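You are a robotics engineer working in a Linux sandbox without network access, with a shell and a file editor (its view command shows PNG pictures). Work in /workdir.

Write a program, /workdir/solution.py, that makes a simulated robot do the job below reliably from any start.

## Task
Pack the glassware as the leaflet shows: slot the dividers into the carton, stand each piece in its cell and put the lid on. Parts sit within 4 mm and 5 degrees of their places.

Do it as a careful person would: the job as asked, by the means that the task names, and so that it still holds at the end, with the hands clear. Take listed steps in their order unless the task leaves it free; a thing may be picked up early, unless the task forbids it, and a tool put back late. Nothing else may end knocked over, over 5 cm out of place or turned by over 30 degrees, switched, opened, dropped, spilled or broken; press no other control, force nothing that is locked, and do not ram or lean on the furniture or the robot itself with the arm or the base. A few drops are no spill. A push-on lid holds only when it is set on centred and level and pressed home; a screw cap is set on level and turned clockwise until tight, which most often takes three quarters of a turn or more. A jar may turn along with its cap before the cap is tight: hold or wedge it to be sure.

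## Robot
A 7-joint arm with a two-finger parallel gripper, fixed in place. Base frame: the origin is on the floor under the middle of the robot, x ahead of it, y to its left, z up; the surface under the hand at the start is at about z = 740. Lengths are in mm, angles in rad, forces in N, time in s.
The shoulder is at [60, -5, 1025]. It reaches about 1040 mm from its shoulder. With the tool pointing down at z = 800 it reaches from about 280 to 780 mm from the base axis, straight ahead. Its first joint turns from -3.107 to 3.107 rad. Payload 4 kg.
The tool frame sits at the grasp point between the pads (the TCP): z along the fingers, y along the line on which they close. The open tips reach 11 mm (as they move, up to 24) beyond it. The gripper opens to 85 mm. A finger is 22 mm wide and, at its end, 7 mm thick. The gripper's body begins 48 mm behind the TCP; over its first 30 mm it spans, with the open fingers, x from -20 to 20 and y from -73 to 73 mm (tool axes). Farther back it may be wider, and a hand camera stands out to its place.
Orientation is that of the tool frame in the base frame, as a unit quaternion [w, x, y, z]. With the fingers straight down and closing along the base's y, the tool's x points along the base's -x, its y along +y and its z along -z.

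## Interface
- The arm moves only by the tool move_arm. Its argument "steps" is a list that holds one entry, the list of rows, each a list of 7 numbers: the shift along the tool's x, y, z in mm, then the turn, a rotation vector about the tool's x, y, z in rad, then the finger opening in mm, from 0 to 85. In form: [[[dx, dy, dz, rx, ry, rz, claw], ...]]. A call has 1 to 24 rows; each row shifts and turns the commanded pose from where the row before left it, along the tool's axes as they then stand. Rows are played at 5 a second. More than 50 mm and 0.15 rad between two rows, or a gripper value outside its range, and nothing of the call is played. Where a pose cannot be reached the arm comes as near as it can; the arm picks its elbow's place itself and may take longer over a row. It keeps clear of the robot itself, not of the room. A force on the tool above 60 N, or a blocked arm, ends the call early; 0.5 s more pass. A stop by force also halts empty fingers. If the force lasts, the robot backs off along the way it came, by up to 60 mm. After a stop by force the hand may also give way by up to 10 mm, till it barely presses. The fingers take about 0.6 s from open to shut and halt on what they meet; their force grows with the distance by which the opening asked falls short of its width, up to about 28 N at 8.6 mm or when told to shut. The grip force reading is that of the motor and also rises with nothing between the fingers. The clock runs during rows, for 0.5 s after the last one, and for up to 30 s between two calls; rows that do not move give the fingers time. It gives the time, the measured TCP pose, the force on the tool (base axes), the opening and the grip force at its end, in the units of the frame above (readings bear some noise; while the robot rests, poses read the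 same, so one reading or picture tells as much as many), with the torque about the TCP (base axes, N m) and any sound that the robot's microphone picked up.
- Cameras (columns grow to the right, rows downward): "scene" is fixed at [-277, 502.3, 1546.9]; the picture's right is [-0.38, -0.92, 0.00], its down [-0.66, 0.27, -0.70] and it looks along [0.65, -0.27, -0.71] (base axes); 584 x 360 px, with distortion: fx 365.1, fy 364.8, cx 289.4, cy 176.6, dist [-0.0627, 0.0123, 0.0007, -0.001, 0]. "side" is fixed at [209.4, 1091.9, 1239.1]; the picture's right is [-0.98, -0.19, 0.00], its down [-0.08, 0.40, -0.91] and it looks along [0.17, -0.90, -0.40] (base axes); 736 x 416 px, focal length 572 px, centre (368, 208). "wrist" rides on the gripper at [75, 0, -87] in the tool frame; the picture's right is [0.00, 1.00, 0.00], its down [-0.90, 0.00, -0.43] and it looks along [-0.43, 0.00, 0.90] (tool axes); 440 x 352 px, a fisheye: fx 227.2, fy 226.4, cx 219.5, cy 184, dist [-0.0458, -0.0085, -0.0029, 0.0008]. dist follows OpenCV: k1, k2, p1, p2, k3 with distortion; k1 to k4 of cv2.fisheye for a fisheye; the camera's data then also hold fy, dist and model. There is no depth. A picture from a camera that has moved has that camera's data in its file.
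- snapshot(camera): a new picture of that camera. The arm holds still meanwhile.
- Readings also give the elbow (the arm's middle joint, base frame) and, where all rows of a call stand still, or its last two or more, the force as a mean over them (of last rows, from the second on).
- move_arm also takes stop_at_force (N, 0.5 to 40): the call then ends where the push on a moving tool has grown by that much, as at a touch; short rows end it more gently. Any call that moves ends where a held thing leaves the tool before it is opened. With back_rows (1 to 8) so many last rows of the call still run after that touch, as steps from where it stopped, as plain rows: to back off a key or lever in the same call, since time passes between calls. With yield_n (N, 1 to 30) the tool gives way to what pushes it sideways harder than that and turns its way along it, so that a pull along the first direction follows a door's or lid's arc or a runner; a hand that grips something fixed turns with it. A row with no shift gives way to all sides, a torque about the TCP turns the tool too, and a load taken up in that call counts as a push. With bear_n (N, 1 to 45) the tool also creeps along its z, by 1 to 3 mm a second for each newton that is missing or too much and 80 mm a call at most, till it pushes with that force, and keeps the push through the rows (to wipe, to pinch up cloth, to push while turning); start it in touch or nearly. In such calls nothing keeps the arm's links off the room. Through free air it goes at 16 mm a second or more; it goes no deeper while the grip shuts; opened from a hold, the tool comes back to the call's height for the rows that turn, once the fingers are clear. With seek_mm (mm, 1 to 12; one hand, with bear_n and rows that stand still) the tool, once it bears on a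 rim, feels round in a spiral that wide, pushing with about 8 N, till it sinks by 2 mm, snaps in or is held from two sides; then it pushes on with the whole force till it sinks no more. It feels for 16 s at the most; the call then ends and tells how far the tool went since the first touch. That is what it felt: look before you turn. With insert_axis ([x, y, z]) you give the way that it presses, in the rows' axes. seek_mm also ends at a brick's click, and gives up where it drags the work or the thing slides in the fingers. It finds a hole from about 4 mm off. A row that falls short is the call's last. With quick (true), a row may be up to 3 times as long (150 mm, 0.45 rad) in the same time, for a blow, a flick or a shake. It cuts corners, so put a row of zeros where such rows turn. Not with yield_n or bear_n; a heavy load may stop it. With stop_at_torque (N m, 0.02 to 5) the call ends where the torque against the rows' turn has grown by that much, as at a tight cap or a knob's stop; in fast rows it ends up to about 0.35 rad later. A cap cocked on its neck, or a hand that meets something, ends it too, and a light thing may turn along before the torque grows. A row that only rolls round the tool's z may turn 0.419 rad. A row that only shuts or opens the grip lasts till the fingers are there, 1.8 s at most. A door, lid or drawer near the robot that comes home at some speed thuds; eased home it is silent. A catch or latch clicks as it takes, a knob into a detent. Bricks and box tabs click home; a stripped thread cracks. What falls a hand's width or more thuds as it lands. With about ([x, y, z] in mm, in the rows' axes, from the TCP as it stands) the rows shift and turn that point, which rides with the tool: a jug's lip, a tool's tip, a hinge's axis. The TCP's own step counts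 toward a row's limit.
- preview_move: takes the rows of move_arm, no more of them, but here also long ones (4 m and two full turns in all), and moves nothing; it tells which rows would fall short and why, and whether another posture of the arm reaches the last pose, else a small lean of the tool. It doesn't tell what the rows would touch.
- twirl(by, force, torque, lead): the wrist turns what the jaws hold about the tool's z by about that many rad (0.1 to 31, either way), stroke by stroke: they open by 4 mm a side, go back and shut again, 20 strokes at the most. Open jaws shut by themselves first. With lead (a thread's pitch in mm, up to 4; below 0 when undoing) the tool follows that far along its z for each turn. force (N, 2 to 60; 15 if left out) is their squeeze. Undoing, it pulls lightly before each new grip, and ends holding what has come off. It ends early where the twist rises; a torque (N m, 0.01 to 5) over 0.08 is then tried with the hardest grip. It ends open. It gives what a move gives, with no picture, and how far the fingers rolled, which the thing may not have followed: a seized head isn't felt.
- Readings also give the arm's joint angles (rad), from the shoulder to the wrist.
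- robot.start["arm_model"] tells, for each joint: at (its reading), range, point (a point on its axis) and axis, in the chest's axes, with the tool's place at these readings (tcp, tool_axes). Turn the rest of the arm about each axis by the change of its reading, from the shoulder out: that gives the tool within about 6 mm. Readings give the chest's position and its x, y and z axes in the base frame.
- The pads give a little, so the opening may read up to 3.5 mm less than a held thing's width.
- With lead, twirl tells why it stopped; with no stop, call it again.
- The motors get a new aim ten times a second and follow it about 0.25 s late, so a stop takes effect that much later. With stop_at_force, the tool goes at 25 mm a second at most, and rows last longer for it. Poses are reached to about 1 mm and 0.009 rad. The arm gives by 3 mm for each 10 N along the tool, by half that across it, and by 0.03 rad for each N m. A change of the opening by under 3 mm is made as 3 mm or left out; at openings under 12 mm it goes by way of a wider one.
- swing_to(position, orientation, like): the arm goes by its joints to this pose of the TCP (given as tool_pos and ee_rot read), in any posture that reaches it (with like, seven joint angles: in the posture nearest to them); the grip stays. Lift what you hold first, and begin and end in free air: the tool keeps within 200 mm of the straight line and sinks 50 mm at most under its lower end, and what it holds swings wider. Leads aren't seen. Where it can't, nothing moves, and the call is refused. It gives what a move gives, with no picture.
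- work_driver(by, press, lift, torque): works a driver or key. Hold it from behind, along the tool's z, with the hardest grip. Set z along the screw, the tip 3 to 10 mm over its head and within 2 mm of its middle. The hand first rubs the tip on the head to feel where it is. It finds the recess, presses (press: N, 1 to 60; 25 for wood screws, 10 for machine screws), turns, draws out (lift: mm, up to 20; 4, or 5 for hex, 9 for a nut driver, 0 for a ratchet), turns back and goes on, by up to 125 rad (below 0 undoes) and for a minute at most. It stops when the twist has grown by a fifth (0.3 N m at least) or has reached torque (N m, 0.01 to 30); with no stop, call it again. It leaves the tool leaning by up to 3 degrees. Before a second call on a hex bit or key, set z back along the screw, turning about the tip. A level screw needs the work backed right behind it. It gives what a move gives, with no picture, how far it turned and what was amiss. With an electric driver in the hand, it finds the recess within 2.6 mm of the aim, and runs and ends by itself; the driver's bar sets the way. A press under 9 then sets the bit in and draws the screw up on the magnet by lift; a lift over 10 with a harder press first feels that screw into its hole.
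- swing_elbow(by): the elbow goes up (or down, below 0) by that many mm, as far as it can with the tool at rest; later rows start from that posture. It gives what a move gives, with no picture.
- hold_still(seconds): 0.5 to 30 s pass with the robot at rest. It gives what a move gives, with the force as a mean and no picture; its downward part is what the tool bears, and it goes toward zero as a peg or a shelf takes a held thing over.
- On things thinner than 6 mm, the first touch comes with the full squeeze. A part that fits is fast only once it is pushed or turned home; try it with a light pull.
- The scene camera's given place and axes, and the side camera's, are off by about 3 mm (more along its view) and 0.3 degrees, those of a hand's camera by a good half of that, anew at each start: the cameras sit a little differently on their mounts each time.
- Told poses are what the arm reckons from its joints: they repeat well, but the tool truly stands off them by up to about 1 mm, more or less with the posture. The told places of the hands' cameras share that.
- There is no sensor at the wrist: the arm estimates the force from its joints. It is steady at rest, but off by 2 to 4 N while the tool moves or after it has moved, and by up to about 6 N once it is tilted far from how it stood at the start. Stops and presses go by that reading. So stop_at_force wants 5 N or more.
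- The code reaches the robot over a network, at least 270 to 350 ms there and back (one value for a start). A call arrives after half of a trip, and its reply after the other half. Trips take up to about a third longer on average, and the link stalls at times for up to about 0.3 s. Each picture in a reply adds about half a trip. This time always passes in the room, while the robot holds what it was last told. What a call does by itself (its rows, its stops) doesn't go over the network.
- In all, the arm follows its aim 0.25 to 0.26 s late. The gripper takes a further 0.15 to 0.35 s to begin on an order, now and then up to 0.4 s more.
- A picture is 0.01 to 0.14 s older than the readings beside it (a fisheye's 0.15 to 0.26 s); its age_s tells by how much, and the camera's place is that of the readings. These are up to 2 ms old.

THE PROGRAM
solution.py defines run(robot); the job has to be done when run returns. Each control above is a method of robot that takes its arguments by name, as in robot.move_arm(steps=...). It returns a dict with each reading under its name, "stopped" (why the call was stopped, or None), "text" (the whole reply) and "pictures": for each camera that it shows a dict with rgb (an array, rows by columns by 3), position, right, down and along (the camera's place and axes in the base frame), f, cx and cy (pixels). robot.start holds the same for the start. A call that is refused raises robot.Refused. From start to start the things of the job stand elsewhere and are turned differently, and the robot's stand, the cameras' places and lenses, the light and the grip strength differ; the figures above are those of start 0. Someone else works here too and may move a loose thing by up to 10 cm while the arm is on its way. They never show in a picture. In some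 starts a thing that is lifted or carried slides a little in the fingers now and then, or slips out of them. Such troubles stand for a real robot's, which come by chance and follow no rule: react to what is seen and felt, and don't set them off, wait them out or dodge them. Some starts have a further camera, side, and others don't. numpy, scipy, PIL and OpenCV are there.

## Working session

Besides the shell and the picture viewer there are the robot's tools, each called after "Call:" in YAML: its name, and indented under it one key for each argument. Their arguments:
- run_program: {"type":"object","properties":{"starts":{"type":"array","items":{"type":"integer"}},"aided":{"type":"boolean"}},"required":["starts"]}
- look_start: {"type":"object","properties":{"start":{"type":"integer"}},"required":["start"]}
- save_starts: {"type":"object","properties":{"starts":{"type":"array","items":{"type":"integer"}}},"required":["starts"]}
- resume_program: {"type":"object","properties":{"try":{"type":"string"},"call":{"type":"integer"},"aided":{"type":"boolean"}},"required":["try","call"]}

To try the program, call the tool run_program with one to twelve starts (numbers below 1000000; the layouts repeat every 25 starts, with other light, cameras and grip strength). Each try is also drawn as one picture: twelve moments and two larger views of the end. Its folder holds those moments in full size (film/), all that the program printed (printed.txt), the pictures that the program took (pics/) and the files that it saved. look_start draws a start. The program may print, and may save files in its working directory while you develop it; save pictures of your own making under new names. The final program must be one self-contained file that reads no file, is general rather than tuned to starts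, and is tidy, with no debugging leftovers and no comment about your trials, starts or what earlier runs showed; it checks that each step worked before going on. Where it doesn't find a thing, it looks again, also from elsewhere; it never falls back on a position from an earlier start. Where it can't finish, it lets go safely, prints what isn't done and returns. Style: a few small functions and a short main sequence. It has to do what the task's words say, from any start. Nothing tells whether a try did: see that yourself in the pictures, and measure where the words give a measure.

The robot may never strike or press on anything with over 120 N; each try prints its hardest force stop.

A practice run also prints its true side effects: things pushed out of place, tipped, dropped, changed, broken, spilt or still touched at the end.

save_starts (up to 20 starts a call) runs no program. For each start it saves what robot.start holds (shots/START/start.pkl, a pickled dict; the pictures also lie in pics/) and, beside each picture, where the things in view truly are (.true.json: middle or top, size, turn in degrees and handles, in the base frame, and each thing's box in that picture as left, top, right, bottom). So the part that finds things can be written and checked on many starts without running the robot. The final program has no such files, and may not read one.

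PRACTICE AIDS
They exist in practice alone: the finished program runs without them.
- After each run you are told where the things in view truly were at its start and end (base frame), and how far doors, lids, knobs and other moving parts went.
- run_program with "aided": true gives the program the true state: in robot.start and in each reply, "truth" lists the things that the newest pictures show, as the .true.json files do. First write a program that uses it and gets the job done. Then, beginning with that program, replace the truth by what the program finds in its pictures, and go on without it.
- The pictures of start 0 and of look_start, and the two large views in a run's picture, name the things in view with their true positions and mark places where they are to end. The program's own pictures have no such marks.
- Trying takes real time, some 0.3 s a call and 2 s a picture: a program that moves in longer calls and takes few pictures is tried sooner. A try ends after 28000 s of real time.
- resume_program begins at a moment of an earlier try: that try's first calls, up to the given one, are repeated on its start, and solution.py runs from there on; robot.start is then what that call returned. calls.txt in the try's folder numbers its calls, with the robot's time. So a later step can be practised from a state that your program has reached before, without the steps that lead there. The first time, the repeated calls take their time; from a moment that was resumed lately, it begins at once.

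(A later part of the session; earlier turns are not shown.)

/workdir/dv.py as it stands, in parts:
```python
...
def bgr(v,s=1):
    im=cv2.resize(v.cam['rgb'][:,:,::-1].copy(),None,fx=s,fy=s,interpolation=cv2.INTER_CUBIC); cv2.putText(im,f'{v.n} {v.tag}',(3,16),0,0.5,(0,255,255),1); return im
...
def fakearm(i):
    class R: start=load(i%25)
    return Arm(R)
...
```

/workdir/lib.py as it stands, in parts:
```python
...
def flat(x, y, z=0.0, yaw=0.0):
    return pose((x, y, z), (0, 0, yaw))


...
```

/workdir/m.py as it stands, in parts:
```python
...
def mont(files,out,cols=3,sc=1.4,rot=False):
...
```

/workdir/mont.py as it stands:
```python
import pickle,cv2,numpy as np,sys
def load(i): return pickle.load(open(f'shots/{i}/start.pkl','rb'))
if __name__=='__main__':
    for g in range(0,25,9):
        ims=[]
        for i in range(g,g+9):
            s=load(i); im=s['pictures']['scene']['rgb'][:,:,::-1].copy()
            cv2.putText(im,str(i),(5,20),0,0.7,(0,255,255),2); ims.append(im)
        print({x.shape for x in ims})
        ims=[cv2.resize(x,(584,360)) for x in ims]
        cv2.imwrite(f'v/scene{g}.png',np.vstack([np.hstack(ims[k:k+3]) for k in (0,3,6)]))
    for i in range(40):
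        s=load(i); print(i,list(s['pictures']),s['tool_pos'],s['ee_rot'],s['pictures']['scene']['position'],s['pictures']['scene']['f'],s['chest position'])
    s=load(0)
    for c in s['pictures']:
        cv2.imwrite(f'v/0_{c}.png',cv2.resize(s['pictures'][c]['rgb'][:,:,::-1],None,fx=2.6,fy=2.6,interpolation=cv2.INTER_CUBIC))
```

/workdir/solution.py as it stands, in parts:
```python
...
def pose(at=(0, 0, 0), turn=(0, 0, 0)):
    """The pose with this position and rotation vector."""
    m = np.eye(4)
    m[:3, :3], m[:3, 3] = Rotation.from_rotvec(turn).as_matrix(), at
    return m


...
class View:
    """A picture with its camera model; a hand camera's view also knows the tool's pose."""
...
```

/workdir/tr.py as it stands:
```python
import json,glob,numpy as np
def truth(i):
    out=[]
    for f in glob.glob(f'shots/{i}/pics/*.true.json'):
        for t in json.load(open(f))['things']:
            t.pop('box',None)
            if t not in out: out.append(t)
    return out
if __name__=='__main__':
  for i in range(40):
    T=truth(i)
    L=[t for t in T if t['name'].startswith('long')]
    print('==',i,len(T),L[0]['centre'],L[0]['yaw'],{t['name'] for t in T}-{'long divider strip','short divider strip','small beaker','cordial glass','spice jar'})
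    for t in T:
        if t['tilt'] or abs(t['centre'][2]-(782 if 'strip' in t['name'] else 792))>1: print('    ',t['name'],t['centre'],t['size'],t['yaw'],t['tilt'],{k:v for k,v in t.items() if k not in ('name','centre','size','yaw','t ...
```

Call:
run_program:
  starts: [7001,7003,7006,7008,7009,7012,7014,7017,7018,7020,7022,7023]

```text
start 7001: the program ran to its end; ended at 815 s after 395 calls; force stops 0; side effects: none; picture: runs/024_start7001/film.png
truly, at the start (base frame, mm): long divider strip middle [370.0, 330.0, 782.0], turned 0.0 degrees; long divider strip middle [370.0, 370.0, 782.0], turned 0.0 degrees; short divider strip middle [655.0, 320.0, 782.0], turned 0.0 degrees; short divider strip middle [655.0, 355.0, 782.0], turned 0.0 degrees; short divider strip middle [655.0, 390.0, 782.0], turned 0.0 degrees; small beaker middle [168.0, 310.0, 792.0], turned 118.0 degrees; small beaker middle [175.0, 425.0, 792.0], turned 0.0 degrees; small beaker middle [175.0, 505.0, 792.0], turned 0.0 degrees; small beaker middle [175.0, 585.0, 792.0], turned 0.0 degrees; cordial glass middle [-67.0, 594.0, 792.0], turned -159.0 degrees; cordial glass middle [95.0, 425.0, 792.0], turned 0.0 degrees; cordial glass middle [95.0, 505.0, 792.0], turned 0.0 degrees; cordial glass middle [100.0, 611.0, 792.0], turned 27.0 degrees; spice jar middle [-32.0, 309.0, 792.0], turned -130.0 degrees; spice jar middle [15.0, 425.0, 792.0], turned 0.0 degrees; spice jar middle [15.0, 505.0, 792.0], turned 0.0 degrees
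truly, at the end (base frame, mm): long divider strip middle [371.0, 491.0, 786.0], turned 0.0 degrees; long divider strip middle [371.0, 548.0, 786.0], turned 0.0 degrees; short divider strip middle [371.0, 519.0, 786.0], turned 90.0 degrees; short divider strip middle [314.0, 519.0, 786.0], turned 90.0 degrees; short divider strip middle [429.0, 521.0, 786.0], turned 90.0 degrees; small beaker middle [286.0, 578.0, 796.0], turned -30.0 degrees; small beaker middle [457.0, 577.0, 796.0], turned -30.0 degrees; small beaker middle [456.0, 465.0, 796.0], turned -30.0 degrees; cordial glass middle [343.0, 462.0, 796.0], turned 141.0 degrees; cordial glass middle [343.0, 577.0, 796.0], turned 0.0 degrees; cordial glass middle [400.0, 577.0, 796.0], turned 0.0 degrees; cordial glass middle [399.0, 462.0, 796.0], turned -48.0 degrees; spice jar middle [285.0, 520.0, 796.0], turned 109.0 degrees; spice jar middle [341.0, 520.0, 796.0], turned -90.0 degrees; spice jar middle [399.0, 520.0, 796.0], turned -90.0 degrees; spice jar middle [455.0, 519.0, 796.0], turned 16.0 degrees
The glassware is packed and the lid is on.

start 7003: the program ran to its end; ended at 967 s after 441 calls; force stops 0; side effects: none; picture: runs/024_start7003/film.png
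truly, at the start (base frame, mm): long divider strip middle [530.0, 78.0, 782.0], turned -45.0 degrees; long divider strip middle [559.0, 106.0, 782.0], turned -45.0 degrees; short divider strip middle [725.0, -131.0, 782.0], turned -45.0 degrees; short divider strip middle [750.0, -106.0, 782.0], turned -45.0 degrees; short divider strip middle [774.0, -81.0, 782.0], turned -45.0 degrees; small beaker middle [425.0, 220.0, 792.0], turned 63.0 degrees; small beaker middle [460.0, 283.0, 792.0], turned -45.0 degrees; small beaker middle [507.0, 343.0, 792.0], turned -91.0 degrees; small beaker middle [573.0, 396.0, 792.0], turned -45.0 degrees; cordial glass middle [233.0, 344.0, 792.0], turned -103.0 degrees; cordial glass middle [403.0, 339.0, 792.0], turned -45.0 degrees; cordial glass middle [344.0, 407.0, 792.0], turned -136.0 degrees; cordial glass middle [516.0, 453.0, 792.0], turned -45.0 degrees; spice jar middle [239.0, 503.0, 762.0], turned -132.0 degrees; spice jar middle [594.0, 553.0, 762.0], turned 135.0 degrees; spice jar middle [448.0, 429.0, 792.0], turned -158.0 degrees
truly, at the end (base frame, mm): long divider strip middle [646.0, 192.0, 786.0], turned -45.0 degrees; long divider strip middle [686.0, 233.0, 786.0], turned -45.0 degrees; short divider strip middle [666.0, 213.0, 786.0], turned 45.0 degrees; short divider strip middle [626.0, 253.0, 786.0], turned 45.0 degrees; short divider strip middle [706.0, 172.0, 786.0], turned 45.0 degrees; small beaker middle [566.0, 233.0, 796.0], turned 33.0 degrees; small beaker middle [646.0, 312.0, 796.0], turned -75.0 degrees; small beaker middle [767.0, 192.0, 796.0], turned -137.0 degrees; small beaker middle [687.0, 111.0, 796.0], turned -90.0 degrees; cordial glass middle [606.0, 192.0, 796.0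], turned -163.0 degrees; cordial glass middle [645.0, 151.0, 796.0], turned -45.0 degrees; cordial glass middle [686.0, 272.0, 796.0], turned 164.0 degrees; cordial glass middle [725.0, 232.0, 796.0], turned -45.0 degrees; spice jar middle [605.0, 273.0, 796.0], turned -120.0 degrees; spice jar middle [644.0, 232.0, 796.0], turned -171.0 degrees; spice jar middle [725.0, 153.0, 796.0], turned 157.0 degrees
The glassware is packed and the lid is on.

start 7006: the program ran to its end; ended at 999 s after 457 calls; force stops 0; side effects: none; picture: runs/024_start7006/film.png
truly, at the start (base frame, mm): long divider strip middle [495.0, 113.0, 782.0], turned -45.0 degrees; long divider strip middle [523.0, 141.0, 782.0], turned -45.0 degrees; short divider strip middle [689.0, -95.0, 782.0], turned -45.0 degrees; short divider strip middle [714.0, -71.0, 782.0], turned -45.0 degrees; short divider strip middle [739.0, -46.0, 782.0], turned -45.0 degrees; small beaker middle [348.0, 240.0, 792.0], turned -103.0 degrees; small beaker middle [424.0, 318.0, 792.0], turned -45.0 degrees; small beaker middle [481.0, 375.0, 792.0], turned -45.0 degrees; small beaker middle [548.0, 397.0, 792.0], turned -133.0 degrees; cordial glass middle [226.0, 351.0, 792.0], turned -34.0 degrees; cordial glass middle [368.0, 375.0, 792.0], turned -45.0 degrees; cordial glass middle [446.0, 457.0, 792.0], turned -145.0 degrees; cordial glass middle [579.0, 566.0, 762.0], turned -47.0 degrees; spice jar middle [194.0, 534.0, 762.0], turned 48.0 degrees; spice jar middle [311.0, 431.0, 792.0], turned -45.0 degrees; spice jar middle [345.0, 489.0, 792.0], turned -170.0 degrees
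truly, at the end (base frame, mm): long divider strip middle [609.0, 228.0, 786.0], turned -45.0 degrees; long divider strip middle [650.0, 268.0, 786.0], turned -45.0 degrees; short divider strip middle [630.0, 248.0, 786.0], turned 45.0 degrees; short divider strip middle [590.0, 289.0, 786.0], turned 45.0 degrees; short divider strip middle [669.0, 208.0, 786.0], turned 45.0 degrees; small beaker middle [530.0, 268.0, 796.0], turned -148.0 degrees; small beaker middle [610.0, 349.0, 796.0], turned -90.0 degrees; small beaker middle [651.0, 148.0, 796.0], turned -90.0 degrees; small beaker middle [731.0, 228.0, 796.0], turned -118.0 degrees; cordial glass middle [650.0, 308.0, 796.0], turned -94.0 degrees; cordial glass middle [610.0, 188.0, 796.0], turned -135.0 degrees; cordial glass middle [690.0, 269.0, 796.0], turned 155.0 degrees; cordial glass middle [569.0, 228.0, 796.0], turned -45.0 degrees; spice jar middle [568.0, 309.0, 796.0], turned 84.0 degrees; spice jar middle [608.0, 268.0, 796.0], turned -101.0 degrees; spice jar middle [649.0, 228.0, 796.0], turned 130.0 degrees
Trouble with jar 2: the jar is not where it was seen.
The glassware is packed and the lid is on.

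start 7008: the program ran to its end; ended at 998 s after 481 calls; force stops 0; side effects: none; picture: runs/024_start7008/film.png
truly, at the start (base frame, mm): long divider strip middle [460.0, 148.0, 782.0], turned -45.0 degrees; long divider strip middle [488.0, 177.0, 782.0], turned -45.0 degrees; short divider strip middle [654.0, -60.0, 782.0], turned -45.0 degrees; short divider strip middle [679.0, -35.0, 782.0], turned -45.0 degrees; short divider strip middle [704.0, -11.0, 782.0], turned -45.0 degrees; small beaker middle [303.0, 267.0, 792.0], turned -32.0 degrees; small beaker middle [380.0, 336.0, 792.0], turned 54.0 degrees; small beaker middle [445.0, 410.0, 792.0], turned -45.0 degrees; small beaker middle [502.0, 467.0, 792.0], turned -45.0 degrees; cordial glass middle [224.0, 380.0, 792.0], turned 35.0 degrees; cordial glass middle [332.0, 410.0, 792.0], turned -45.0 degrees; cordial glass middle [389.0, 467.0, 792.0], turned -45.0 degrees; cordial glass middle [519.0, 646.0, 762.0], turned -45.0 degrees; spice jar middle [361.0, 671.0, 792.0], turned -64.0 degrees; spice jar middle [250.0, 492.0, 792.0], turned 92.0 degrees; spice jar middle [332.0, 523.0, 792.0], turned -45.0 degrees
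truly, at the end (base frame, mm): long divider strip middle [574.0, 263.0, 786.0], turned -46.0 degrees; long divider strip middle [615.0, 303.0, 786.0], turned -46.0 degrees; short divider strip middle [595.0, 283.0, 786.0], turned 45.0 degrees; short divider strip middle [555.0, 324.0, 786.0], turned 45.0 degrees; short divider strip middle [634.0, 241.0, 786.0], turned 45.0 degrees; small beaker middle [494.0, 304.0, 796.0], turned -77.0 degrees; small beaker middle [575.0, 384.0, 796.0], turned 8.0 degrees; small beaker middle [696.0, 262.0, 796.0], turned -90.0 degrees; small beaker middle [615.0, 181.0, 796.0], turned -90.0 degrees; cordial glass middle [615.0, 343.0, 796.0], turned -26.0 degrees; cordial glass middle [573.0, 221.0, 796.0], turned -105.0 degrees; cordial glass middle [655.0, 302.0, 796.0], turned -136.0 degrees; cordial glass middle [533.0, 263.0, 796.0], turned 124.0 degrees; spice jar middle [573.0, 304.0, 796.0], turned -125.0 degrees; spice jar middle [614.0, 262.0, 796.0], turned 17.0 degrees; spice jar middle [653.0, 222.0, 796.0], turned -152.0 degrees
Trouble with divider 5: a move ended early (stopped in row 5: the held thing left the tool; the commanded pose is now the measured one).
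The glassware is packed and the lid is on.

start 7009: the program ran to its end; ended at 785 s after 390 calls; force stops 0; side effects: none; picture: runs/024_start7009/film.png
truly, at the start (base frame, mm): long divider strip middle [389.0, 148.0, 782.0], turned -45.0 degrees; long divider strip middle [417.0, 177.0, 782.0], turned -45.0 degrees; short divider strip middle [583.0, -60.0, 782.0], turned -45.0 degrees; short divider strip middle [608.0, -35.0, 782.0], turned -45.0 degrees; short divider strip middle [633.0, -11.0, 782.0], turned -45.0 degrees; small beaker middle [262.0, 297.0, 792.0], turned -45.0 degrees; small beaker middle [318.0, 354.0, 792.0], turned -45.0 degrees; small beaker middle [378.0, 387.0, 792.0], turned 113.0 degrees; small beaker middle [431.0, 467.0, 792.0], turned -45.0 degrees; cordial glass middle [205.0, 354.0, 792.0], turned -45.0 degrees; cordial glass middle [262.0, 410.0, 792.0], turned -45.0 degrees; cordial glass middle [318.0, 467.0, 792.0], turned -45.0 degrees; cordial glass middle [385.0, 520.0, 792.0], turned 149.0 degrees; spice jar middle [138.0, 383.0, 792.0], turned -172.0 degrees; spice jar middle [205.0, 467.0, 792.0], turned -45.0 degrees; spice jar middle [273.0, 530.0, 792.0], turned -107.0 degrees
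truly, at the end (base frame, mm): long divider strip middle [504.0, 265.0, 786.0], turned -45.0 degrees; long divider strip middle [544.0, 305.0, 786.0], turned -45.0 degrees; short divider strip middle [524.0, 285.0, 786.0], turned 45.0 degrees; short divider strip middle [483.0, 325.0, 786.0], turned 45.0 degrees; short divider strip middle [564.0, 245.0, 786.0], turned 45.0 degrees; small beaker middle [422.0, 305.0, 796.0], turned -105.0 degrees; small beaker middle [504.0, 386.0, 796.0], turned -105.0 degrees; small beaker middle [625.0, 264.0, 796.0], turned 68.0 degrees; small beaker middle [543.0, 183.0, 796.0], turned -90.0 degrees; cordial glass middle [544.0, 344.0, 796.0], turned -135.0 degrees; cordial glass middle [504.0, 224.0, 796.0], turned -135.0 degrees; cordial glass middle [584.0, 304.0, 796.0], turned -105.0 degrees; cordial glass middle [463.0, 265.0, 796.0], turned 78.0 degrees; spice jar middle [463.0, 345.0, 796.0], turned 64.0 degrees; spice jar middle [503.0, 305.0, 796.0], turned -136.0 degrees; spice jar middle [583.0, 224.0, 796.0], turned 174.0 degrees
Trouble with glass 1: the glass is not where it was seen.
The glassware is packed and the lid is on.

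start 7012: the program ran to its end; ended at 1035 s after 478 calls; force stops 0; side effects: none; picture: runs/024_start7012/film.png
truly, at the start (base frame, mm): long divider strip middle [320.0, 330.0, 782.0], turned 0.0 degrees; long divider strip middle [320.0, 370.0, 782.0], turned 0.0 degrees; short divider strip middle [605.0, 320.0, 782.0], turned 0.0 degrees; short divider strip middle [605.0, 355.0, 782.0], turned 0.0 degrees; short divider strip middle [605.0, 390.0, 782.0], turned 0.0 degrees; small beaker middle [125.0, 345.0, 792.0], turned 0.0 degrees; small beaker middle [125.0, 425.0, 792.0], turned 0.0 degrees; small beaker middle [125.0, 505.0, 792.0], turned 0.0 degrees; small beaker middle [125.0, 575.0, 792.0], turned -143.0 degrees; cordial glass middle [-200.0, 587.0, 762.0], turned -96.0 degrees; cordial glass middle [45.0, 425.0, 792.0], turned 0.0 degrees; cordial glass middle [-58.0, 578.0, 792.0], turned -32.0 degrees; cordial glass middle [52.0, 570.0, 792.0], turned -162.0 degrees; spice jar middle [-116.0, 437.0, 792.0], turned -148.0 degrees; spice jar middle [-35.0, 425.0, 792.0], turned 0.0 degrees; spice jar middle [16.0, 499.0, 792.0], turned -75.0 degrees
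truly, at the end (base frame, mm): long divider strip middle [320.0, 493.0, 786.0], turned 0.0 degrees; long divider strip middle [320.0, 550.0, 786.0], turned 0.0 degrees; short divider strip middle [320.0, 522.0, 786.0], turned 90.0 degrees; short divider strip middle [263.0, 522.0, 786.0], turned 90.0 degrees; short divider strip middle [377.0, 522.0, 786.0], turned 90.0 degrees; small beaker middle [235.0, 465.0, 796.0], turned -30.0 degrees; small beaker middle [234.0, 579.0, 796.0], turned -30.0 degrees; small beaker middle [407.0, 579.0, 796.0], turned -51.0 degrees; small beaker middle [406.0, 465.0, 796.0], turned 172.0 degrees; cordial glass middle [291.0, 465.0, 796.0], turned -114.0 degrees; cordial glass middle [349.0, 464.0, 796.0], turned -90.0 degrees; cordial glass middle [292.0, 578.0, 796.0], turned -92.0 degrees; cordial glass middle [349.0, 578.0, 796.0], turned -162.0 degrees; spice jar middle [291.0, 521.0, 796.0], turned 152.0 degrees; spice jar middle [348.0, 522.0, 796.0], turned -90.0 degrees; spice jar middle [404.0, 521.0, 796.0], turned -120.0 degrees
Trouble with divider 5: a move ended early (stopped in row 5: the held thing left the tool; the commanded pose is now the measured one).
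The glassware is packed and the lid is on.

start 7014: the program ran to its end; ended at 956 s after 484 calls; force stops 0; side effects: none; picture: runs/024_start7014/film.png
truly, at the start (base frame, mm): long divider strip middle [495.0, 113.0, 782.0], turned -45.0 degrees; long divider strip middle [523.0, 141.0, 782.0], turned -45.0 degrees; short divider strip middle [689.0, -95.0, 782.0], turned -45.0 degrees; short divider strip middle [714.0, -71.0, 782.0], turned -45.0 degrees; short divider strip middle [739.0, -46.0, 782.0], turned -45.0 degrees; small beaker middle [354.0, 226.0, 792.0], turned -33.0 degrees; small beaker middle [424.0, 318.0, 792.0], turned -45.0 degrees; small beaker middle [481.0, 375.0, 792.0], turned -45.0 degrees; small beaker middle [537.0, 431.0, 792.0], turned -45.0 degrees; cordial glass middle [306.0, 339.0, 792.0], turned 46.0 degrees; cordial glass middle [368.0, 375.0, 792.0], turned -45.0 degrees; cordial glass middle [404.0, 439.0, 792.0], turned 43.0 degrees; cordial glass middle [496.0, 503.0, 792.0], turned 79.0 degrees; spice jar middle [210.0, 398.0, 792.0], turned 93.0 degrees; spice jar middle [311.0, 431.0, 792.0], turned -45.0 degrees; spice jar middle [368.0, 488.0, 792.0], turned -45.0 degrees
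truly, at the end (base frame, mm): long divider strip middle [609.0, 228.0, 786.0], turned -45.0 degrees; long divider strip middle [649.0, 268.0, 786.0], turned -45.0 degrees; short divider strip middle [629.0, 248.0, 786.0], turned 45.0 degrees; short divider strip middle [588.0, 288.0, 786.0], turned 45.0 degrees; short divider strip middle [669.0, 208.0, 786.0], turned 45.0 degrees; small beaker middle [528.0, 269.0, 796.0], turned -78.0 degrees; small beaker middle [608.0, 349.0, 796.0], turned -90.0 degrees; small beaker middle [730.0, 227.0, 796.0], turned -90.0 degrees; small beaker middle [649.0, 147.0, 796.0], turned -90.0 degrees; cordial glass middle [568.0, 228.0, 796.0], turned -14.0 degrees; cordial glass middle [608.0, 189.0, 796.0], turned -60.0 degrees; cordial glass middle [649.0, 308.0, 796.0], turned -2.0 degrees; cordial glass middle [690.0, 269.0, 796.0], turned 3.0 degrees; spice jar middle [568.0, 309.0, 796.0], turned 18.0 degrees; spice jar middle [608.0, 269.0, 796.0], turned -135.0 degrees; spice jar middle [689.0, 187.0, 796.0], turned -135.0 degrees
Trouble with divider 2: the divider is not down in its grooves.
Trouble with divider 2: the divider is not down in its grooves.
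Trouble with divider 5: a move ended early (it fell short).
Trouble with divider 5: a move ended early (it fell short).
The glassware is packed and the lid is on.

start 7017: the program ran to its end; ended at 983 s after 470 calls; force stops 0; side effects: none; picture: runs/024_start7017/film.png
truly, at the start (base frame, mm): long divider strip middle [495.0, 42.0, 782.0], turned -45.0 degrees; long divider strip middle [523.0, 71.0, 782.0], turned -45.0 degrees; short divider strip middle [689.0, -166.0, 782.0], turned -45.0 degrees; short divider strip middle [714.0, -141.0, 782.0], turned -45.0 degrees; short divider strip middle [739.0, -117.0, 782.0], turned -45.0 degrees; small beaker middle [368.0, 191.0, 792.0], turned -45.0 degrees; small beaker middle [414.0, 255.0, 792.0], turned 58.0 degrees; small beaker middle [481.0, 304.0, 792.0], turned -45.0 degrees; small beaker middle [553.0, 389.0, 792.0], turned -41.0 degrees; cordial glass middle [262.0, 415.0, 792.0], turned 38.0 degrees; cordial glass middle [474.0, 621.0, 762.0], turned -39.0 degrees; cordial glass middle [424.0, 361.0, 792.0], turned -45.0 degrees; cordial glass middle [497.0, 453.0, 792.0], turned -4.0 degrees; spice jar middle [286.0, 212.0, 792.0], turned 123.0 degrees; spice jar middle [311.0, 361.0, 792.0], turned -45.0 degrees; spice jar middle [368.0, 417.0, 792.0], turned -45.0 degrees
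truly, at the end (base frame, mm): long divider strip middle [609.0, 156.0, 786.0], turned -45.0 degrees; long divider strip middle [649.0, 196.0, 786.0], turned -45.0 degrees; short divider strip middle [629.0, 176.0, 786.0], turned 45.0 degrees; short divider strip middle [589.0, 216.0, 786.0], turned 45.0 degrees; short divider strip middle [670.0, 136.0, 786.0], turned 45.0 degrees; small beaker middle [530.0, 197.0, 796.0], turned -75.0 degrees; small beaker middle [610.0, 277.0, 796.0], turned 28.0 degrees; small beaker middle [732.0, 155.0, 796.0], turned -75.0 degrees; small beaker middle [650.0, 75.0, 796.0], turned -74.0 degrees; cordial glass middle [650.0, 236.0, 796.0], turned -18.0 degrees; cordial glass middle [570.0, 156.0, 796.0], turned 26.0 degrees; cordial glass middle [691.0, 197.0, 796.0], turned -45.0 degrees; cordial glass middle [610.0, 115.0, 796.0], turned -79.0 degrees; spice jar middle [690.0, 116.0, 796.0], turned 148.0 degrees; spice jar middle [569.0, 236.0, 796.0], turned -135.0 degrees; spice jar middle [649.0, 156.0, 796.0], turned -135.0 degrees
Trouble with jar 1: a move ended early (stopped in row 5: the held thing left the tool; the commanded pose is now the measured one).
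Trouble with jar 2: a move ended early (stopped in row 5: the held thing left the tool; the commanded pose is now the measured one).
Trouble with beaker 2: a move ended early (stopped in row 6: the held thing left the tool; the commanded pose is now the measured one).
The glassware is packed and the lid is on.

start 7018: the program ran to its end; ended at 996 s after 475 calls; force stops 0; side effects: none; picture: runs/024_start7018/film.png
truly, at the start (base frame, mm): long divider strip middle [330.0, -220.0, 782.0], turned -90.0 degrees; long divider strip middle [370.0, -220.0, 782.0], turned -90.0 degrees; short divider strip middle [320.0, -505.0, 782.0], turned -90.0 degrees; short divider strip middle [355.0, -505.0, 782.0], turned -90.0 degrees; short divider strip middle [390.0, -505.0, 782.0], turned -90.0 degrees; small beaker middle [301.0, -54.0, 792.0], turned 42.0 degrees; small beaker middle [420.0, -43.0, 792.0], turned -101.0 degrees; small beaker middle [505.0, -25.0, 792.0], turned -90.0 degrees; small beaker middle [585.0, -25.0, 792.0], turned -90.0 degrees; cordial glass middle [468.0, 310.0, 762.0], turned 82.0 degrees; cordial glass middle [425.0, 55.0, 792.0], turned -90.0 degrees; cordial glass middle [515.0, 54.0, 792.0], turned 125.0 degrees; cordial glass middle [700.0, 51.0, 762.0], turned 88.0 degrees; spice jar middle [298.0, 154.0, 792.0], turned 144.0 degrees; spice jar middle [426.0, 117.0, 792.0], turned -87.0 degrees; spice jar middle [505.0, 135.0, 792.0], turned -90.0 degrees
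truly, at the end (base frame, mm): long divider strip middle [492.0, -219.0, 786.0], turned -90.0 degrees; long divider strip middle [549.0, -219.0, 786.0], turned -90.0 degrees; short divider strip middle [521.0, -219.0, 786.0], turned 0.0 degrees; short divider strip middle [521.0, -161.0, 786.0], turned 0.0 degrees; short divider strip middle [521.0, -275.0, 786.0], turned 0.0 degrees; small beaker middle [465.0, -134.0, 796.0], turned 12.0 degrees; small beaker middle [464.0, -305.0, 796.0], turned -147.0 degrees; small beaker middle [578.0, -304.0, 796.0], turned -135.0 degrees; small beaker middle [577.0, -133.0, 796.0], turned -135.0 degrees; cordial glass middle [463.0, -190.0, 796.0], turned 44.0 degrees; cordial glass middle [463.0, -247.0, 796.0], turned -150.0 degrees; cordial glass middle [577.0, -247.0, 796.0], turned 35.0 degrees; cordial glass middle [577.0, -189.0, 796.0], turned 91.0 degrees; spice jar middle [519.0, -190.0, 796.0], turned 69.0 degrees; spice jar middle [519.0, -303.0, 796.0], turned 168.0 degrees; spice jar middle [520.0, -246.0, 796.0], turned -152.0 degrees
Trouble with jar 2: the jar is not where it was seen.
The glassware is packed and the lid is on.

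start 7020: the program ran to its end; ended at 921 s after 436 calls; force stops 0; side effects: none; picture: runs/024_start7020/film.png
truly, at the start (base frame, mm): long divider strip middle [495.0, 42.0, 782.0], turned -45.0 degrees; long divider strip middle [523.0, 71.0, 782.0], turned -45.0 degrees; short divider strip middle [689.0, -166.0, 782.0], turned -45.0 degrees; short divider strip middle [714.0, -141.0, 782.0], turned -45.0 degrees; short divider strip middle [739.0, -117.0, 782.0], turned -45.0 degrees; small beaker middle [353.0, 162.0, 792.0], turned 107.0 degrees; small beaker middle [445.0, 246.0, 792.0], turned 104.0 degrees; small beaker middle [495.0, 308.0, 792.0], turned 115.0 degrees; small beaker middle [555.0, 371.0, 792.0], turned -2.0 degrees; cordial glass middle [167.0, 464.0, 762.0], turned -134.0 degrees; cordial glass middle [368.0, 304.0, 792.0], turned -45.0 degrees; cordial glass middle [420.0, 375.0, 792.0], turned -67.0 degrees; cordial glass middle [595.0, 504.0, 762.0], turned -60.0 degrees; spice jar middle [392.0, 519.0, 792.0], turned -150.0 degrees; spice jar middle [311.0, 361.0, 792.0], turned -45.0 degrees; spice jar middle [368.0, 417.0, 792.0], turned -45.0 degrees
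truly, at the end (base frame, mm): long divider strip middle [609.0, 157.0, 786.0], turned -45.0 degrees; long divider strip middle [650.0, 197.0, 786.0], turned -45.0 degrees; short divider strip middle [629.0, 177.0, 786.0], turned 45.0 degrees; short divider strip middle [589.0, 218.0, 786.0], turned 45.0 degrees; short divider strip middle [670.0, 137.0, 786.0], turned 45.0 degrees; small beaker middle [529.0, 198.0, 796.0], turned 77.0 degrees; small beaker middle [650.0, 76.0, 796.0], turned 74.0 degrees; small beaker middle [730.0, 157.0, 796.0], turned 85.0 degrees; small beaker middle [609.0, 278.0, 796.0], turned -32.0 degrees; cordial glass middle [569.0, 157.0, 796.0], turned -150.0 degrees; cordial glass middle [609.0, 116.0, 796.0], turned -90.0 degrees; cordial glass middle [690.0, 197.0, 796.0], turned -112.0 degrees; cordial glass middle [649.0, 237.0, 796.0], turned -50.0 degrees; spice jar middle [568.0, 238.0, 796.0], turned 150.0 degrees; spice jar middle [608.0, 197.0, 796.0], turned -135.0 degrees; spice jar middle [649.0, 157.0, 796.0], turned -45.0 degrees
The glassware is packed and the lid is on.

start 7022: the program ran to its end; ended at 917 s after 445 calls; force stops 0; side effects: none; picture: runs/024_start7022/film.png
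truly, at the start (base frame, mm): long divider strip middle [460.0, 148.0, 782.0], turned -45.0 degrees; long divider strip middle [488.0, 177.0, 782.0], turned -45.0 degrees; short divider strip middle [654.0, -60.0, 782.0], turned -45.0 degrees; short divider strip middle [679.0, -35.0, 782.0], turned -45.0 degrees; short divider strip middle [704.0, -11.0, 782.0], turned -45.0 degrees; small beaker middle [311.0, 260.0, 792.0], turned -160.0 degrees; small beaker middle [403.0, 325.0, 792.0], turned 53.0 degrees; small beaker middle [458.0, 395.0, 792.0], turned 65.0 degrees; small beaker middle [502.0, 467.0, 792.0], turned -45.0 degrees; cordial glass middle [179.0, 395.0, 792.0], turned -168.0 degrees; cordial glass middle [332.0, 410.0, 792.0], turned -45.0 degrees; cordial glass middle [424.0, 494.0, 792.0], turned 38.0 degrees; cordial glass middle [475.0, 695.0, 761.0], turned 126.0 degrees; spice jar middle [165.0, 579.0, 762.0], turned -137.0 degrees; spice jar middle [276.0, 467.0, 792.0], turned -45.0 degrees; spice jar middle [332.0, 523.0, 792.0], turned -45.0 degrees
truly, at the end (base frame, mm): long divider strip middle [574.0, 263.0, 786.0], turned -45.0 degrees; long divider strip middle [614.0, 303.0, 786.0], turned -45.0 degrees; short divider strip middle [594.0, 283.0, 786.0], turned 45.0 degrees; short divider strip middle [553.0, 323.0, 786.0], turned 45.0 degrees; short divider strip middle [635.0, 243.0, 786.0], turned 45.0 degrees; small beaker middle [494.0, 304.0, 796.0], turned 156.0 degrees; small beaker middle [615.0, 182.0, 796.0], turned 39.0 degrees; small beaker middle [696.0, 264.0, 796.0], turned 21.0 degrees; small beaker middle [574.0, 384.0, 796.0], turned -90.0 degrees; cordial glass middle [614.0, 344.0, 796.0], turned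 145.0 degrees; cordial glass middle [574.0, 223.0, 796.0], turned -105.0 degrees; cordial glass middle [653.0, 304.0, 796.0], turned 9.0 degrees; cordial glass middle [533.0, 263.0, 796.0], turned 119.0 degrees; spice jar middle [531.0, 342.0, 796.0], turned -137.0 degrees; spice jar middle [572.0, 304.0, 796.0], turned -135.0 degrees; spice jar middle [654.0, 224.0, 796.0], turned -105.0 degrees
Trouble with glass 3: the glass is not where it was seen.
The glassware is packed and the lid is on.

start 7023: the program ran to its end; ended at 1475 s after 646 calls; force stops 0; side effects: none; picture: runs/024_start7023/film.png
truly, at the start (base frame, mm): long divider strip middle [530.0, 78.0, 782.0], turned -45.0 degrees; long divider strip middle [559.0, 106.0, 782.0], turned -45.0 degrees; short divider strip middle [725.0, -131.0, 782.0], turned -45.0 degrees; short divider strip middle [750.0, -106.0, 782.0], turned -45.0 degrees; short divider strip middle [774.0, -81.0, 782.0], turned -45.0 degrees; small beaker middle [419.0, 197.0, 792.0], turned 13.0 degrees; small beaker middle [460.0, 283.0, 792.0], turned -45.0 degrees; small beaker middle [516.0, 339.0, 792.0], turned -45.0 degrees; small beaker middle [573.0, 396.0, 792.0], turned -45.0 degrees; cordial glass middle [276.0, 557.0, 761.0], turned -144.0 degrees; cordial glass middle [344.0, 387.0, 792.0], turned -10.0 degrees; cordial glass middle [442.0, 391.0, 792.0], turned -40.0 degrees; cordial glass middle [591.0, 568.0, 762.0], turned 135.0 degrees; spice jar middle [340.0, 615.0, 762.0], turned 46.0 degrees; spice jar middle [506.0, 443.0, 792.0], turned -152.0 degrees; spice jar middle [403.0, 453.0, 792.0], turned -45.0 degrees
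truly, at the end (base frame, mm): long divider strip middle [645.0, 193.0, 786.0], turned -45.0 degrees; long divider strip middle [685.0, 234.0, 786.0], turned -45.0 degrees; short divider strip middle [665.0, 214.0, 786.0], turned 45.0 degrees; short divider strip middle [625.0, 254.0, 786.0], turned 45.0 degrees; short divider strip middle [706.0, 173.0, 786.0], turned 45.0 degrees; small beaker middle [646.0, 314.0, 796.0], turned -17.0 degrees; small beaker middle [686.0, 113.0, 796.0], turned -75.0 degrees; small beaker middle [767.0, 194.0, 796.0], turned -76.0 degrees; small beaker middle [587.0, 368.0, 793.0], turned -22.0 degrees; cordial glass middle [605.0, 194.0, 796.0], turned 101.0 degrees; cordial glass middle [645.0, 153.0, 796.0], turned -74.0 degrees; cordial glass middle [725.0, 235.0, 796.0], turned -74.0 degrees; cordial glass middle [686.0, 274.0, 796.0], turned -135.0 degrees; spice jar middle [604.0, 274.0, 796.0], turned -26.0 degrees; spice jar middle [724.0, 152.0, 796.0], turned -152.0 degrees; spice jar middle [684.0, 193.0, 796.0], turned -118.0 degrees
Trouble with jar 2: a move ended early (it fell short).
Trouble with glass 3: a move ended early (stopped in row 5: the held thing left the tool; the commanded pose is now the measured one).
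Trouble with beaker 4: no further beaker is to be seen.
Trouble with beaker 4: no further beaker is to be seen.
Trouble with beaker 4: no further beaker is to be seen.
Trouble with beaker 4: no further beaker is to be seen.
Trouble with beaker 4: no further beaker is to be seen.
Trouble with beaker 4: no further beaker is to be seen.
Not done: beaker 4, checking the cells, the lid
```

View /workdir/runs/024_start7023/film.png

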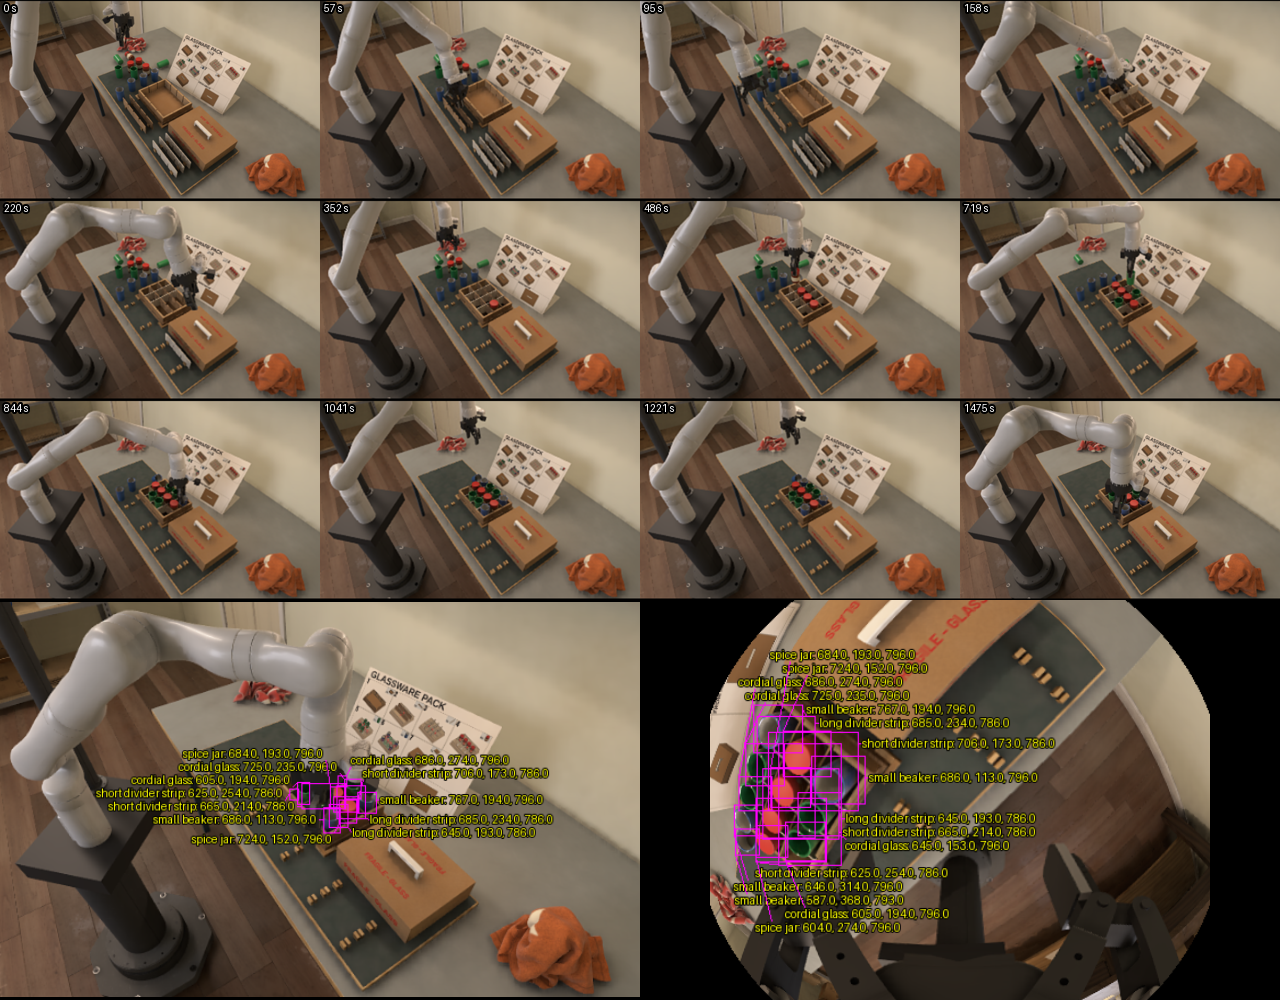

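```bash
cd /workdir && cp solution.py good_024.py && cat > t72.py <<'E'
exec(open('/workdir/dv.py').read().split("\nif __name__")[0])
def rawviews(name):
    F=sorted(glob.glob(f'runs/{name}/pics/*_wrist.png'),key=lambda f:int(f.split('/')[-1].split('_')[0])); V=[]
    A=fakearm(int(name.split('start')[-1]))
    for n,f in enumerate(F):
        j=json.load(open(f[:-3]+'json')); p={k:(np.array(v) if isinstance(v,list) else v) for k,v in j.items()}; p['rgb']=cv2.imread(f)[:,:,::-1].copy()
        v=View(p,View(p).pose@inv(A.mount),A.mount,85); v.n=n; v.tag=f.split('/')[-1][:3]; V.append(v)
    return V
if __name__=='__main__':
    V=rawviews(sys.argv[1]); print(len(V)); m.mont([bgr(V[i]) for i in eval(sys.argv[2]) if i<len(V)],'v/a.png',int(sys.argv[3]),float(sys.argv[4]))
E
python3 t72.py 024_start7023 "range(84,104)" 5 0.7
```

```text
200
```

View /workdir/v/a.png

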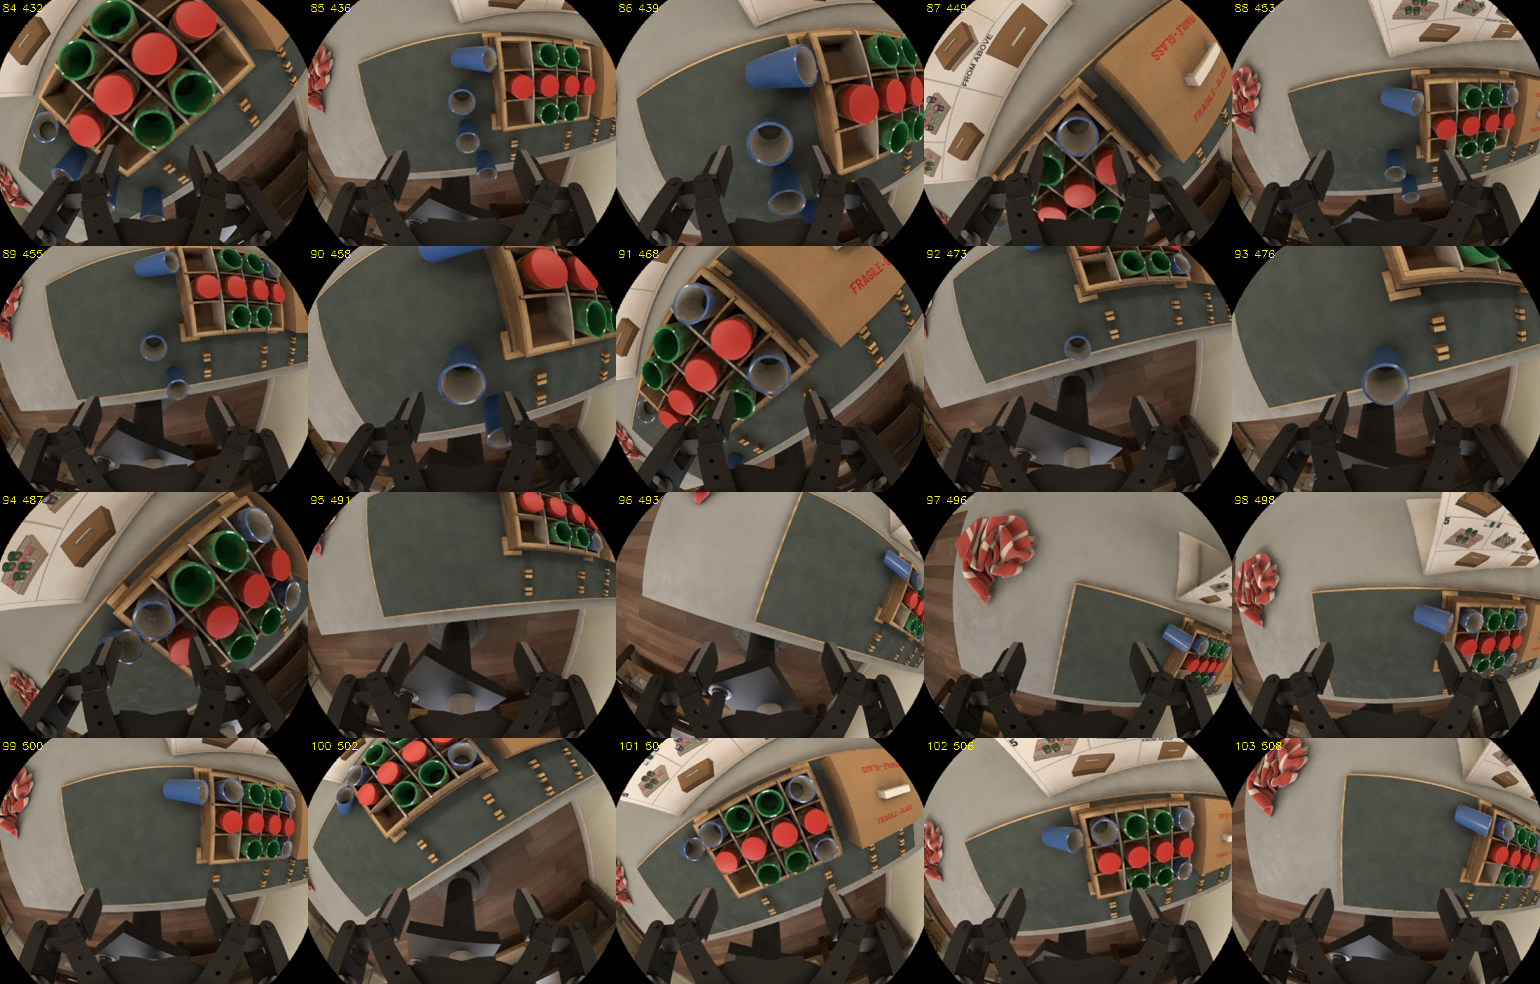

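```bash
cd /workdir && python3 t72.py 024_start7023 "list(range(36,84))" 8 0.44; awk '{printf "%s:%s%s ", $1,$2,substr($4,1,2)}' runs/024_start7023/calls.txt | cut -c1300-4300 | head -c 0
```

```text
200
```

View /workdir/v/a.png

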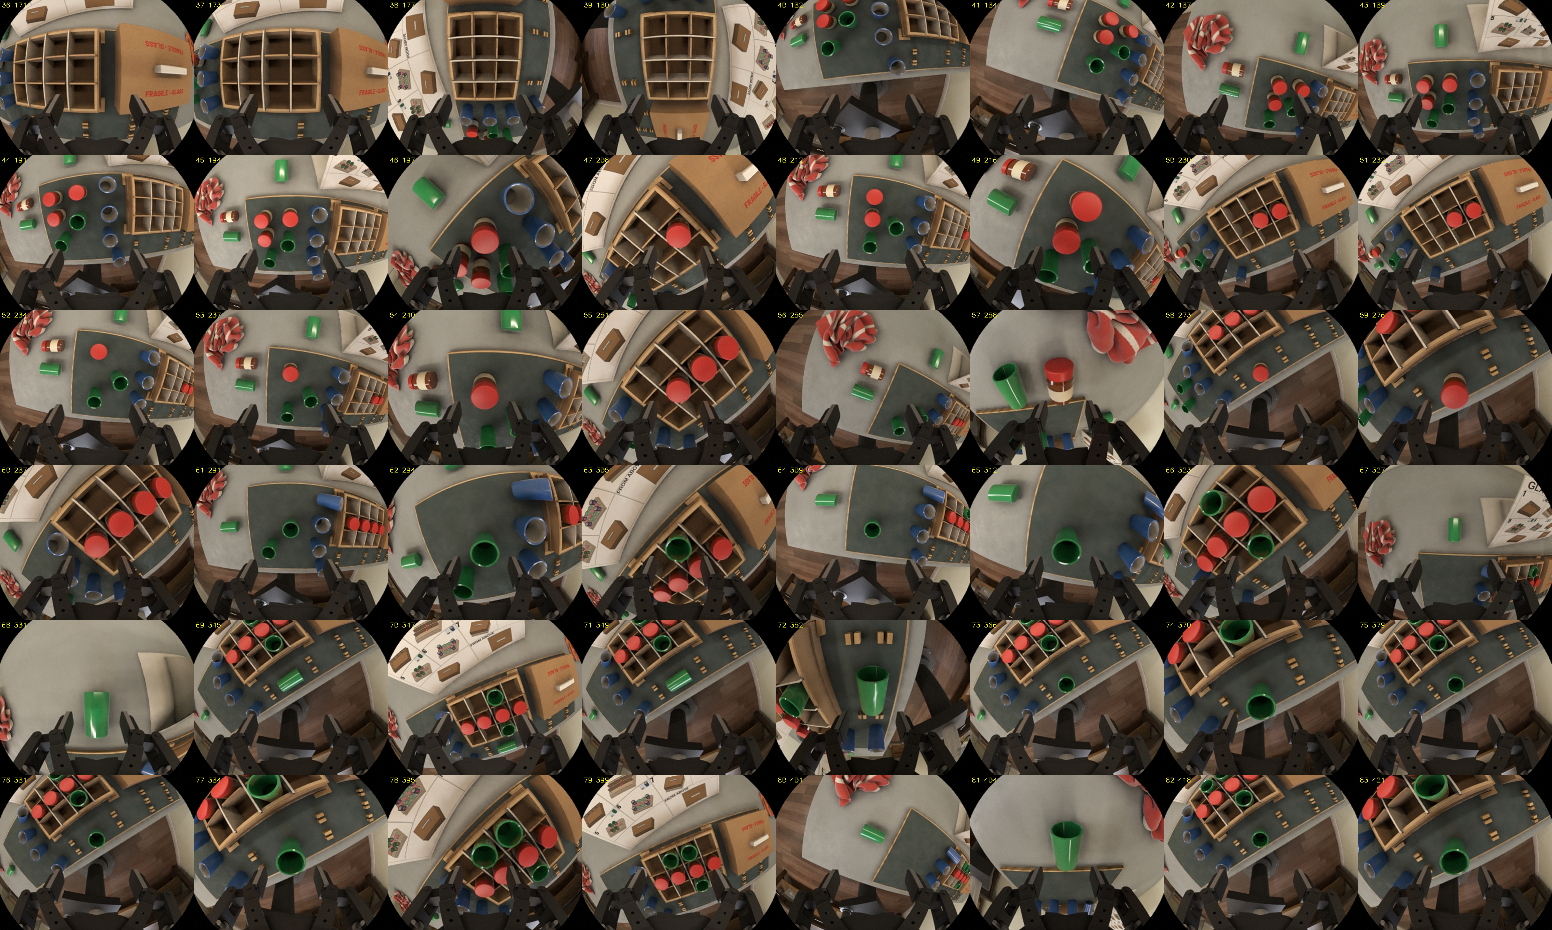

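```bash
cd /workdir && python3 t72.py 024_start7023 "[49,50,52,53,54,55,56,57,58,60]" 5 0.72; sed -n 168,250p runs/024_start7023/calls.txt | awk '{printf "%s:%s%s ", $1,$2,substr($4,1,2)}'; python3 - <<'E'
exec(open('/workdir/t72.py').read().split("\nif __name__")[0])
V=rawviews('024_start7023'); K=flat(665,214,0,-np.pi/4)
for i in range(48,62): T=inv(K)@V[i].tool; print(i,V[i].tag,T[:3,3].round(),T[:3,2].round(2),T[:3,0].round(2))
E
```

```text
200
168:330.9mo 169:336.6mo 170:337.6mo 171:339.0mo 172:340.6mo 173:340.9sn 174:342.3mo 175:345.2sw 176:346.8mo 177:347.1sn 178:351.9sw 179:353.5mo 180:353.8sn 181:355.2mo 182:357.4mo 183:359.0mo 184:361.0mo 185:364.4mo 186:370.0mo 187:371.0mo 188:373.2mo 189:375.0mo 190:376.0mo 191:377.7sw 192:379.1mo 193:379.4sn 194:382.2sw 195:382.5sn 196:387.0sw 197:387.3sn 198:391.5sw 199:391.9sn 200:396.1sw 201:397.7mo 202:398.0sn 203:399.4mo 204:401.6mo 205:403.0mo 206:405.0mo 207:408.2mo 208:413.8mo 209:414.8mo 210:416.0mo 211:417.6mo 212:417.9sn 213:419.3mo 214:422.2sw 215:423.6mo 216:423.9sn 217:432.1sw 218:434.1mo 219:434.4sn 220:435.8mo 221:438.6mo 222:440.0mo 223:442.4mo 224:448.9sw 225:454.6mo 226:457.1mo 227:458.6mo 228:460.1mo 229:461.8mo 230:469.3sw 231:470.7mo 232:471.0sn 233:474.7sw 234:476.3mo 235:476.6sn 236:478.0mo 237:480.2mo 238:481.6mo 239:483.6mo 240:486.1mo 241:491.6mo 242:492.6mo 243:494.0mo 244:495.6mo 245:495.9sn 246:497.3mo 247:499.6sw 248:501.0mo 249:501.3sn 250:505.2sw 48 212 [-355.  -16. 1000.] [ 0.  0. -1.] [-0.14  0.99  0.  ]
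49 216 [-355.  -15.  874.] [ 0.  0. -1.] [-0.5   0.87  0.  ]
50 230 [  29.   -0. 1000.] [ 0.  0. -1.] [0.47 0.88 0.  ]
51 232 [  28.   -2. 1000.] [ 0.  0. -1.] [0.47 0.88 0.  ]
52 234 [-355.  -16. 1000.] [ 0. -0. -1.] [-0.14  0.99 -0.  ]
53 237 [-357.   46. 1000.] [ 0. -0. -1.] [-0.13  0.99 -0.  ]
54 240 [-358.   46.  874.] [-0. -0. -1.] [ 0.  1. -0.]
55 251 [-29.  -0. 898.] [-0.01  0.   -1.  ] [ 0.71  0.7  -0.  ]
56 255 [-508.   39.  999.] [-0.03  0.09 -1.  ] [-0.35  0.93  0.1 ]
57 258 [-528.   51.  831.] [ 0.39  0.18 -0.9 ] [-0.92  0.08 -0.38]
58 273 [  -1. -176. 1000.] [-0. -0. -1.] [ 0.56  0.83 -0.  ]
59 276 [  -0. -175.  874.] [ 0.  0. -1.] [0.5  0.87 0.  ]
60 287 [-85.  -0. 898.] [-0. -0. -1.] [ 0.71  0.71 -0.  ]
61 291 [-284.  -32. 1000.] [-0.  0. -1.] [-0.01  1.    0.  ]
```

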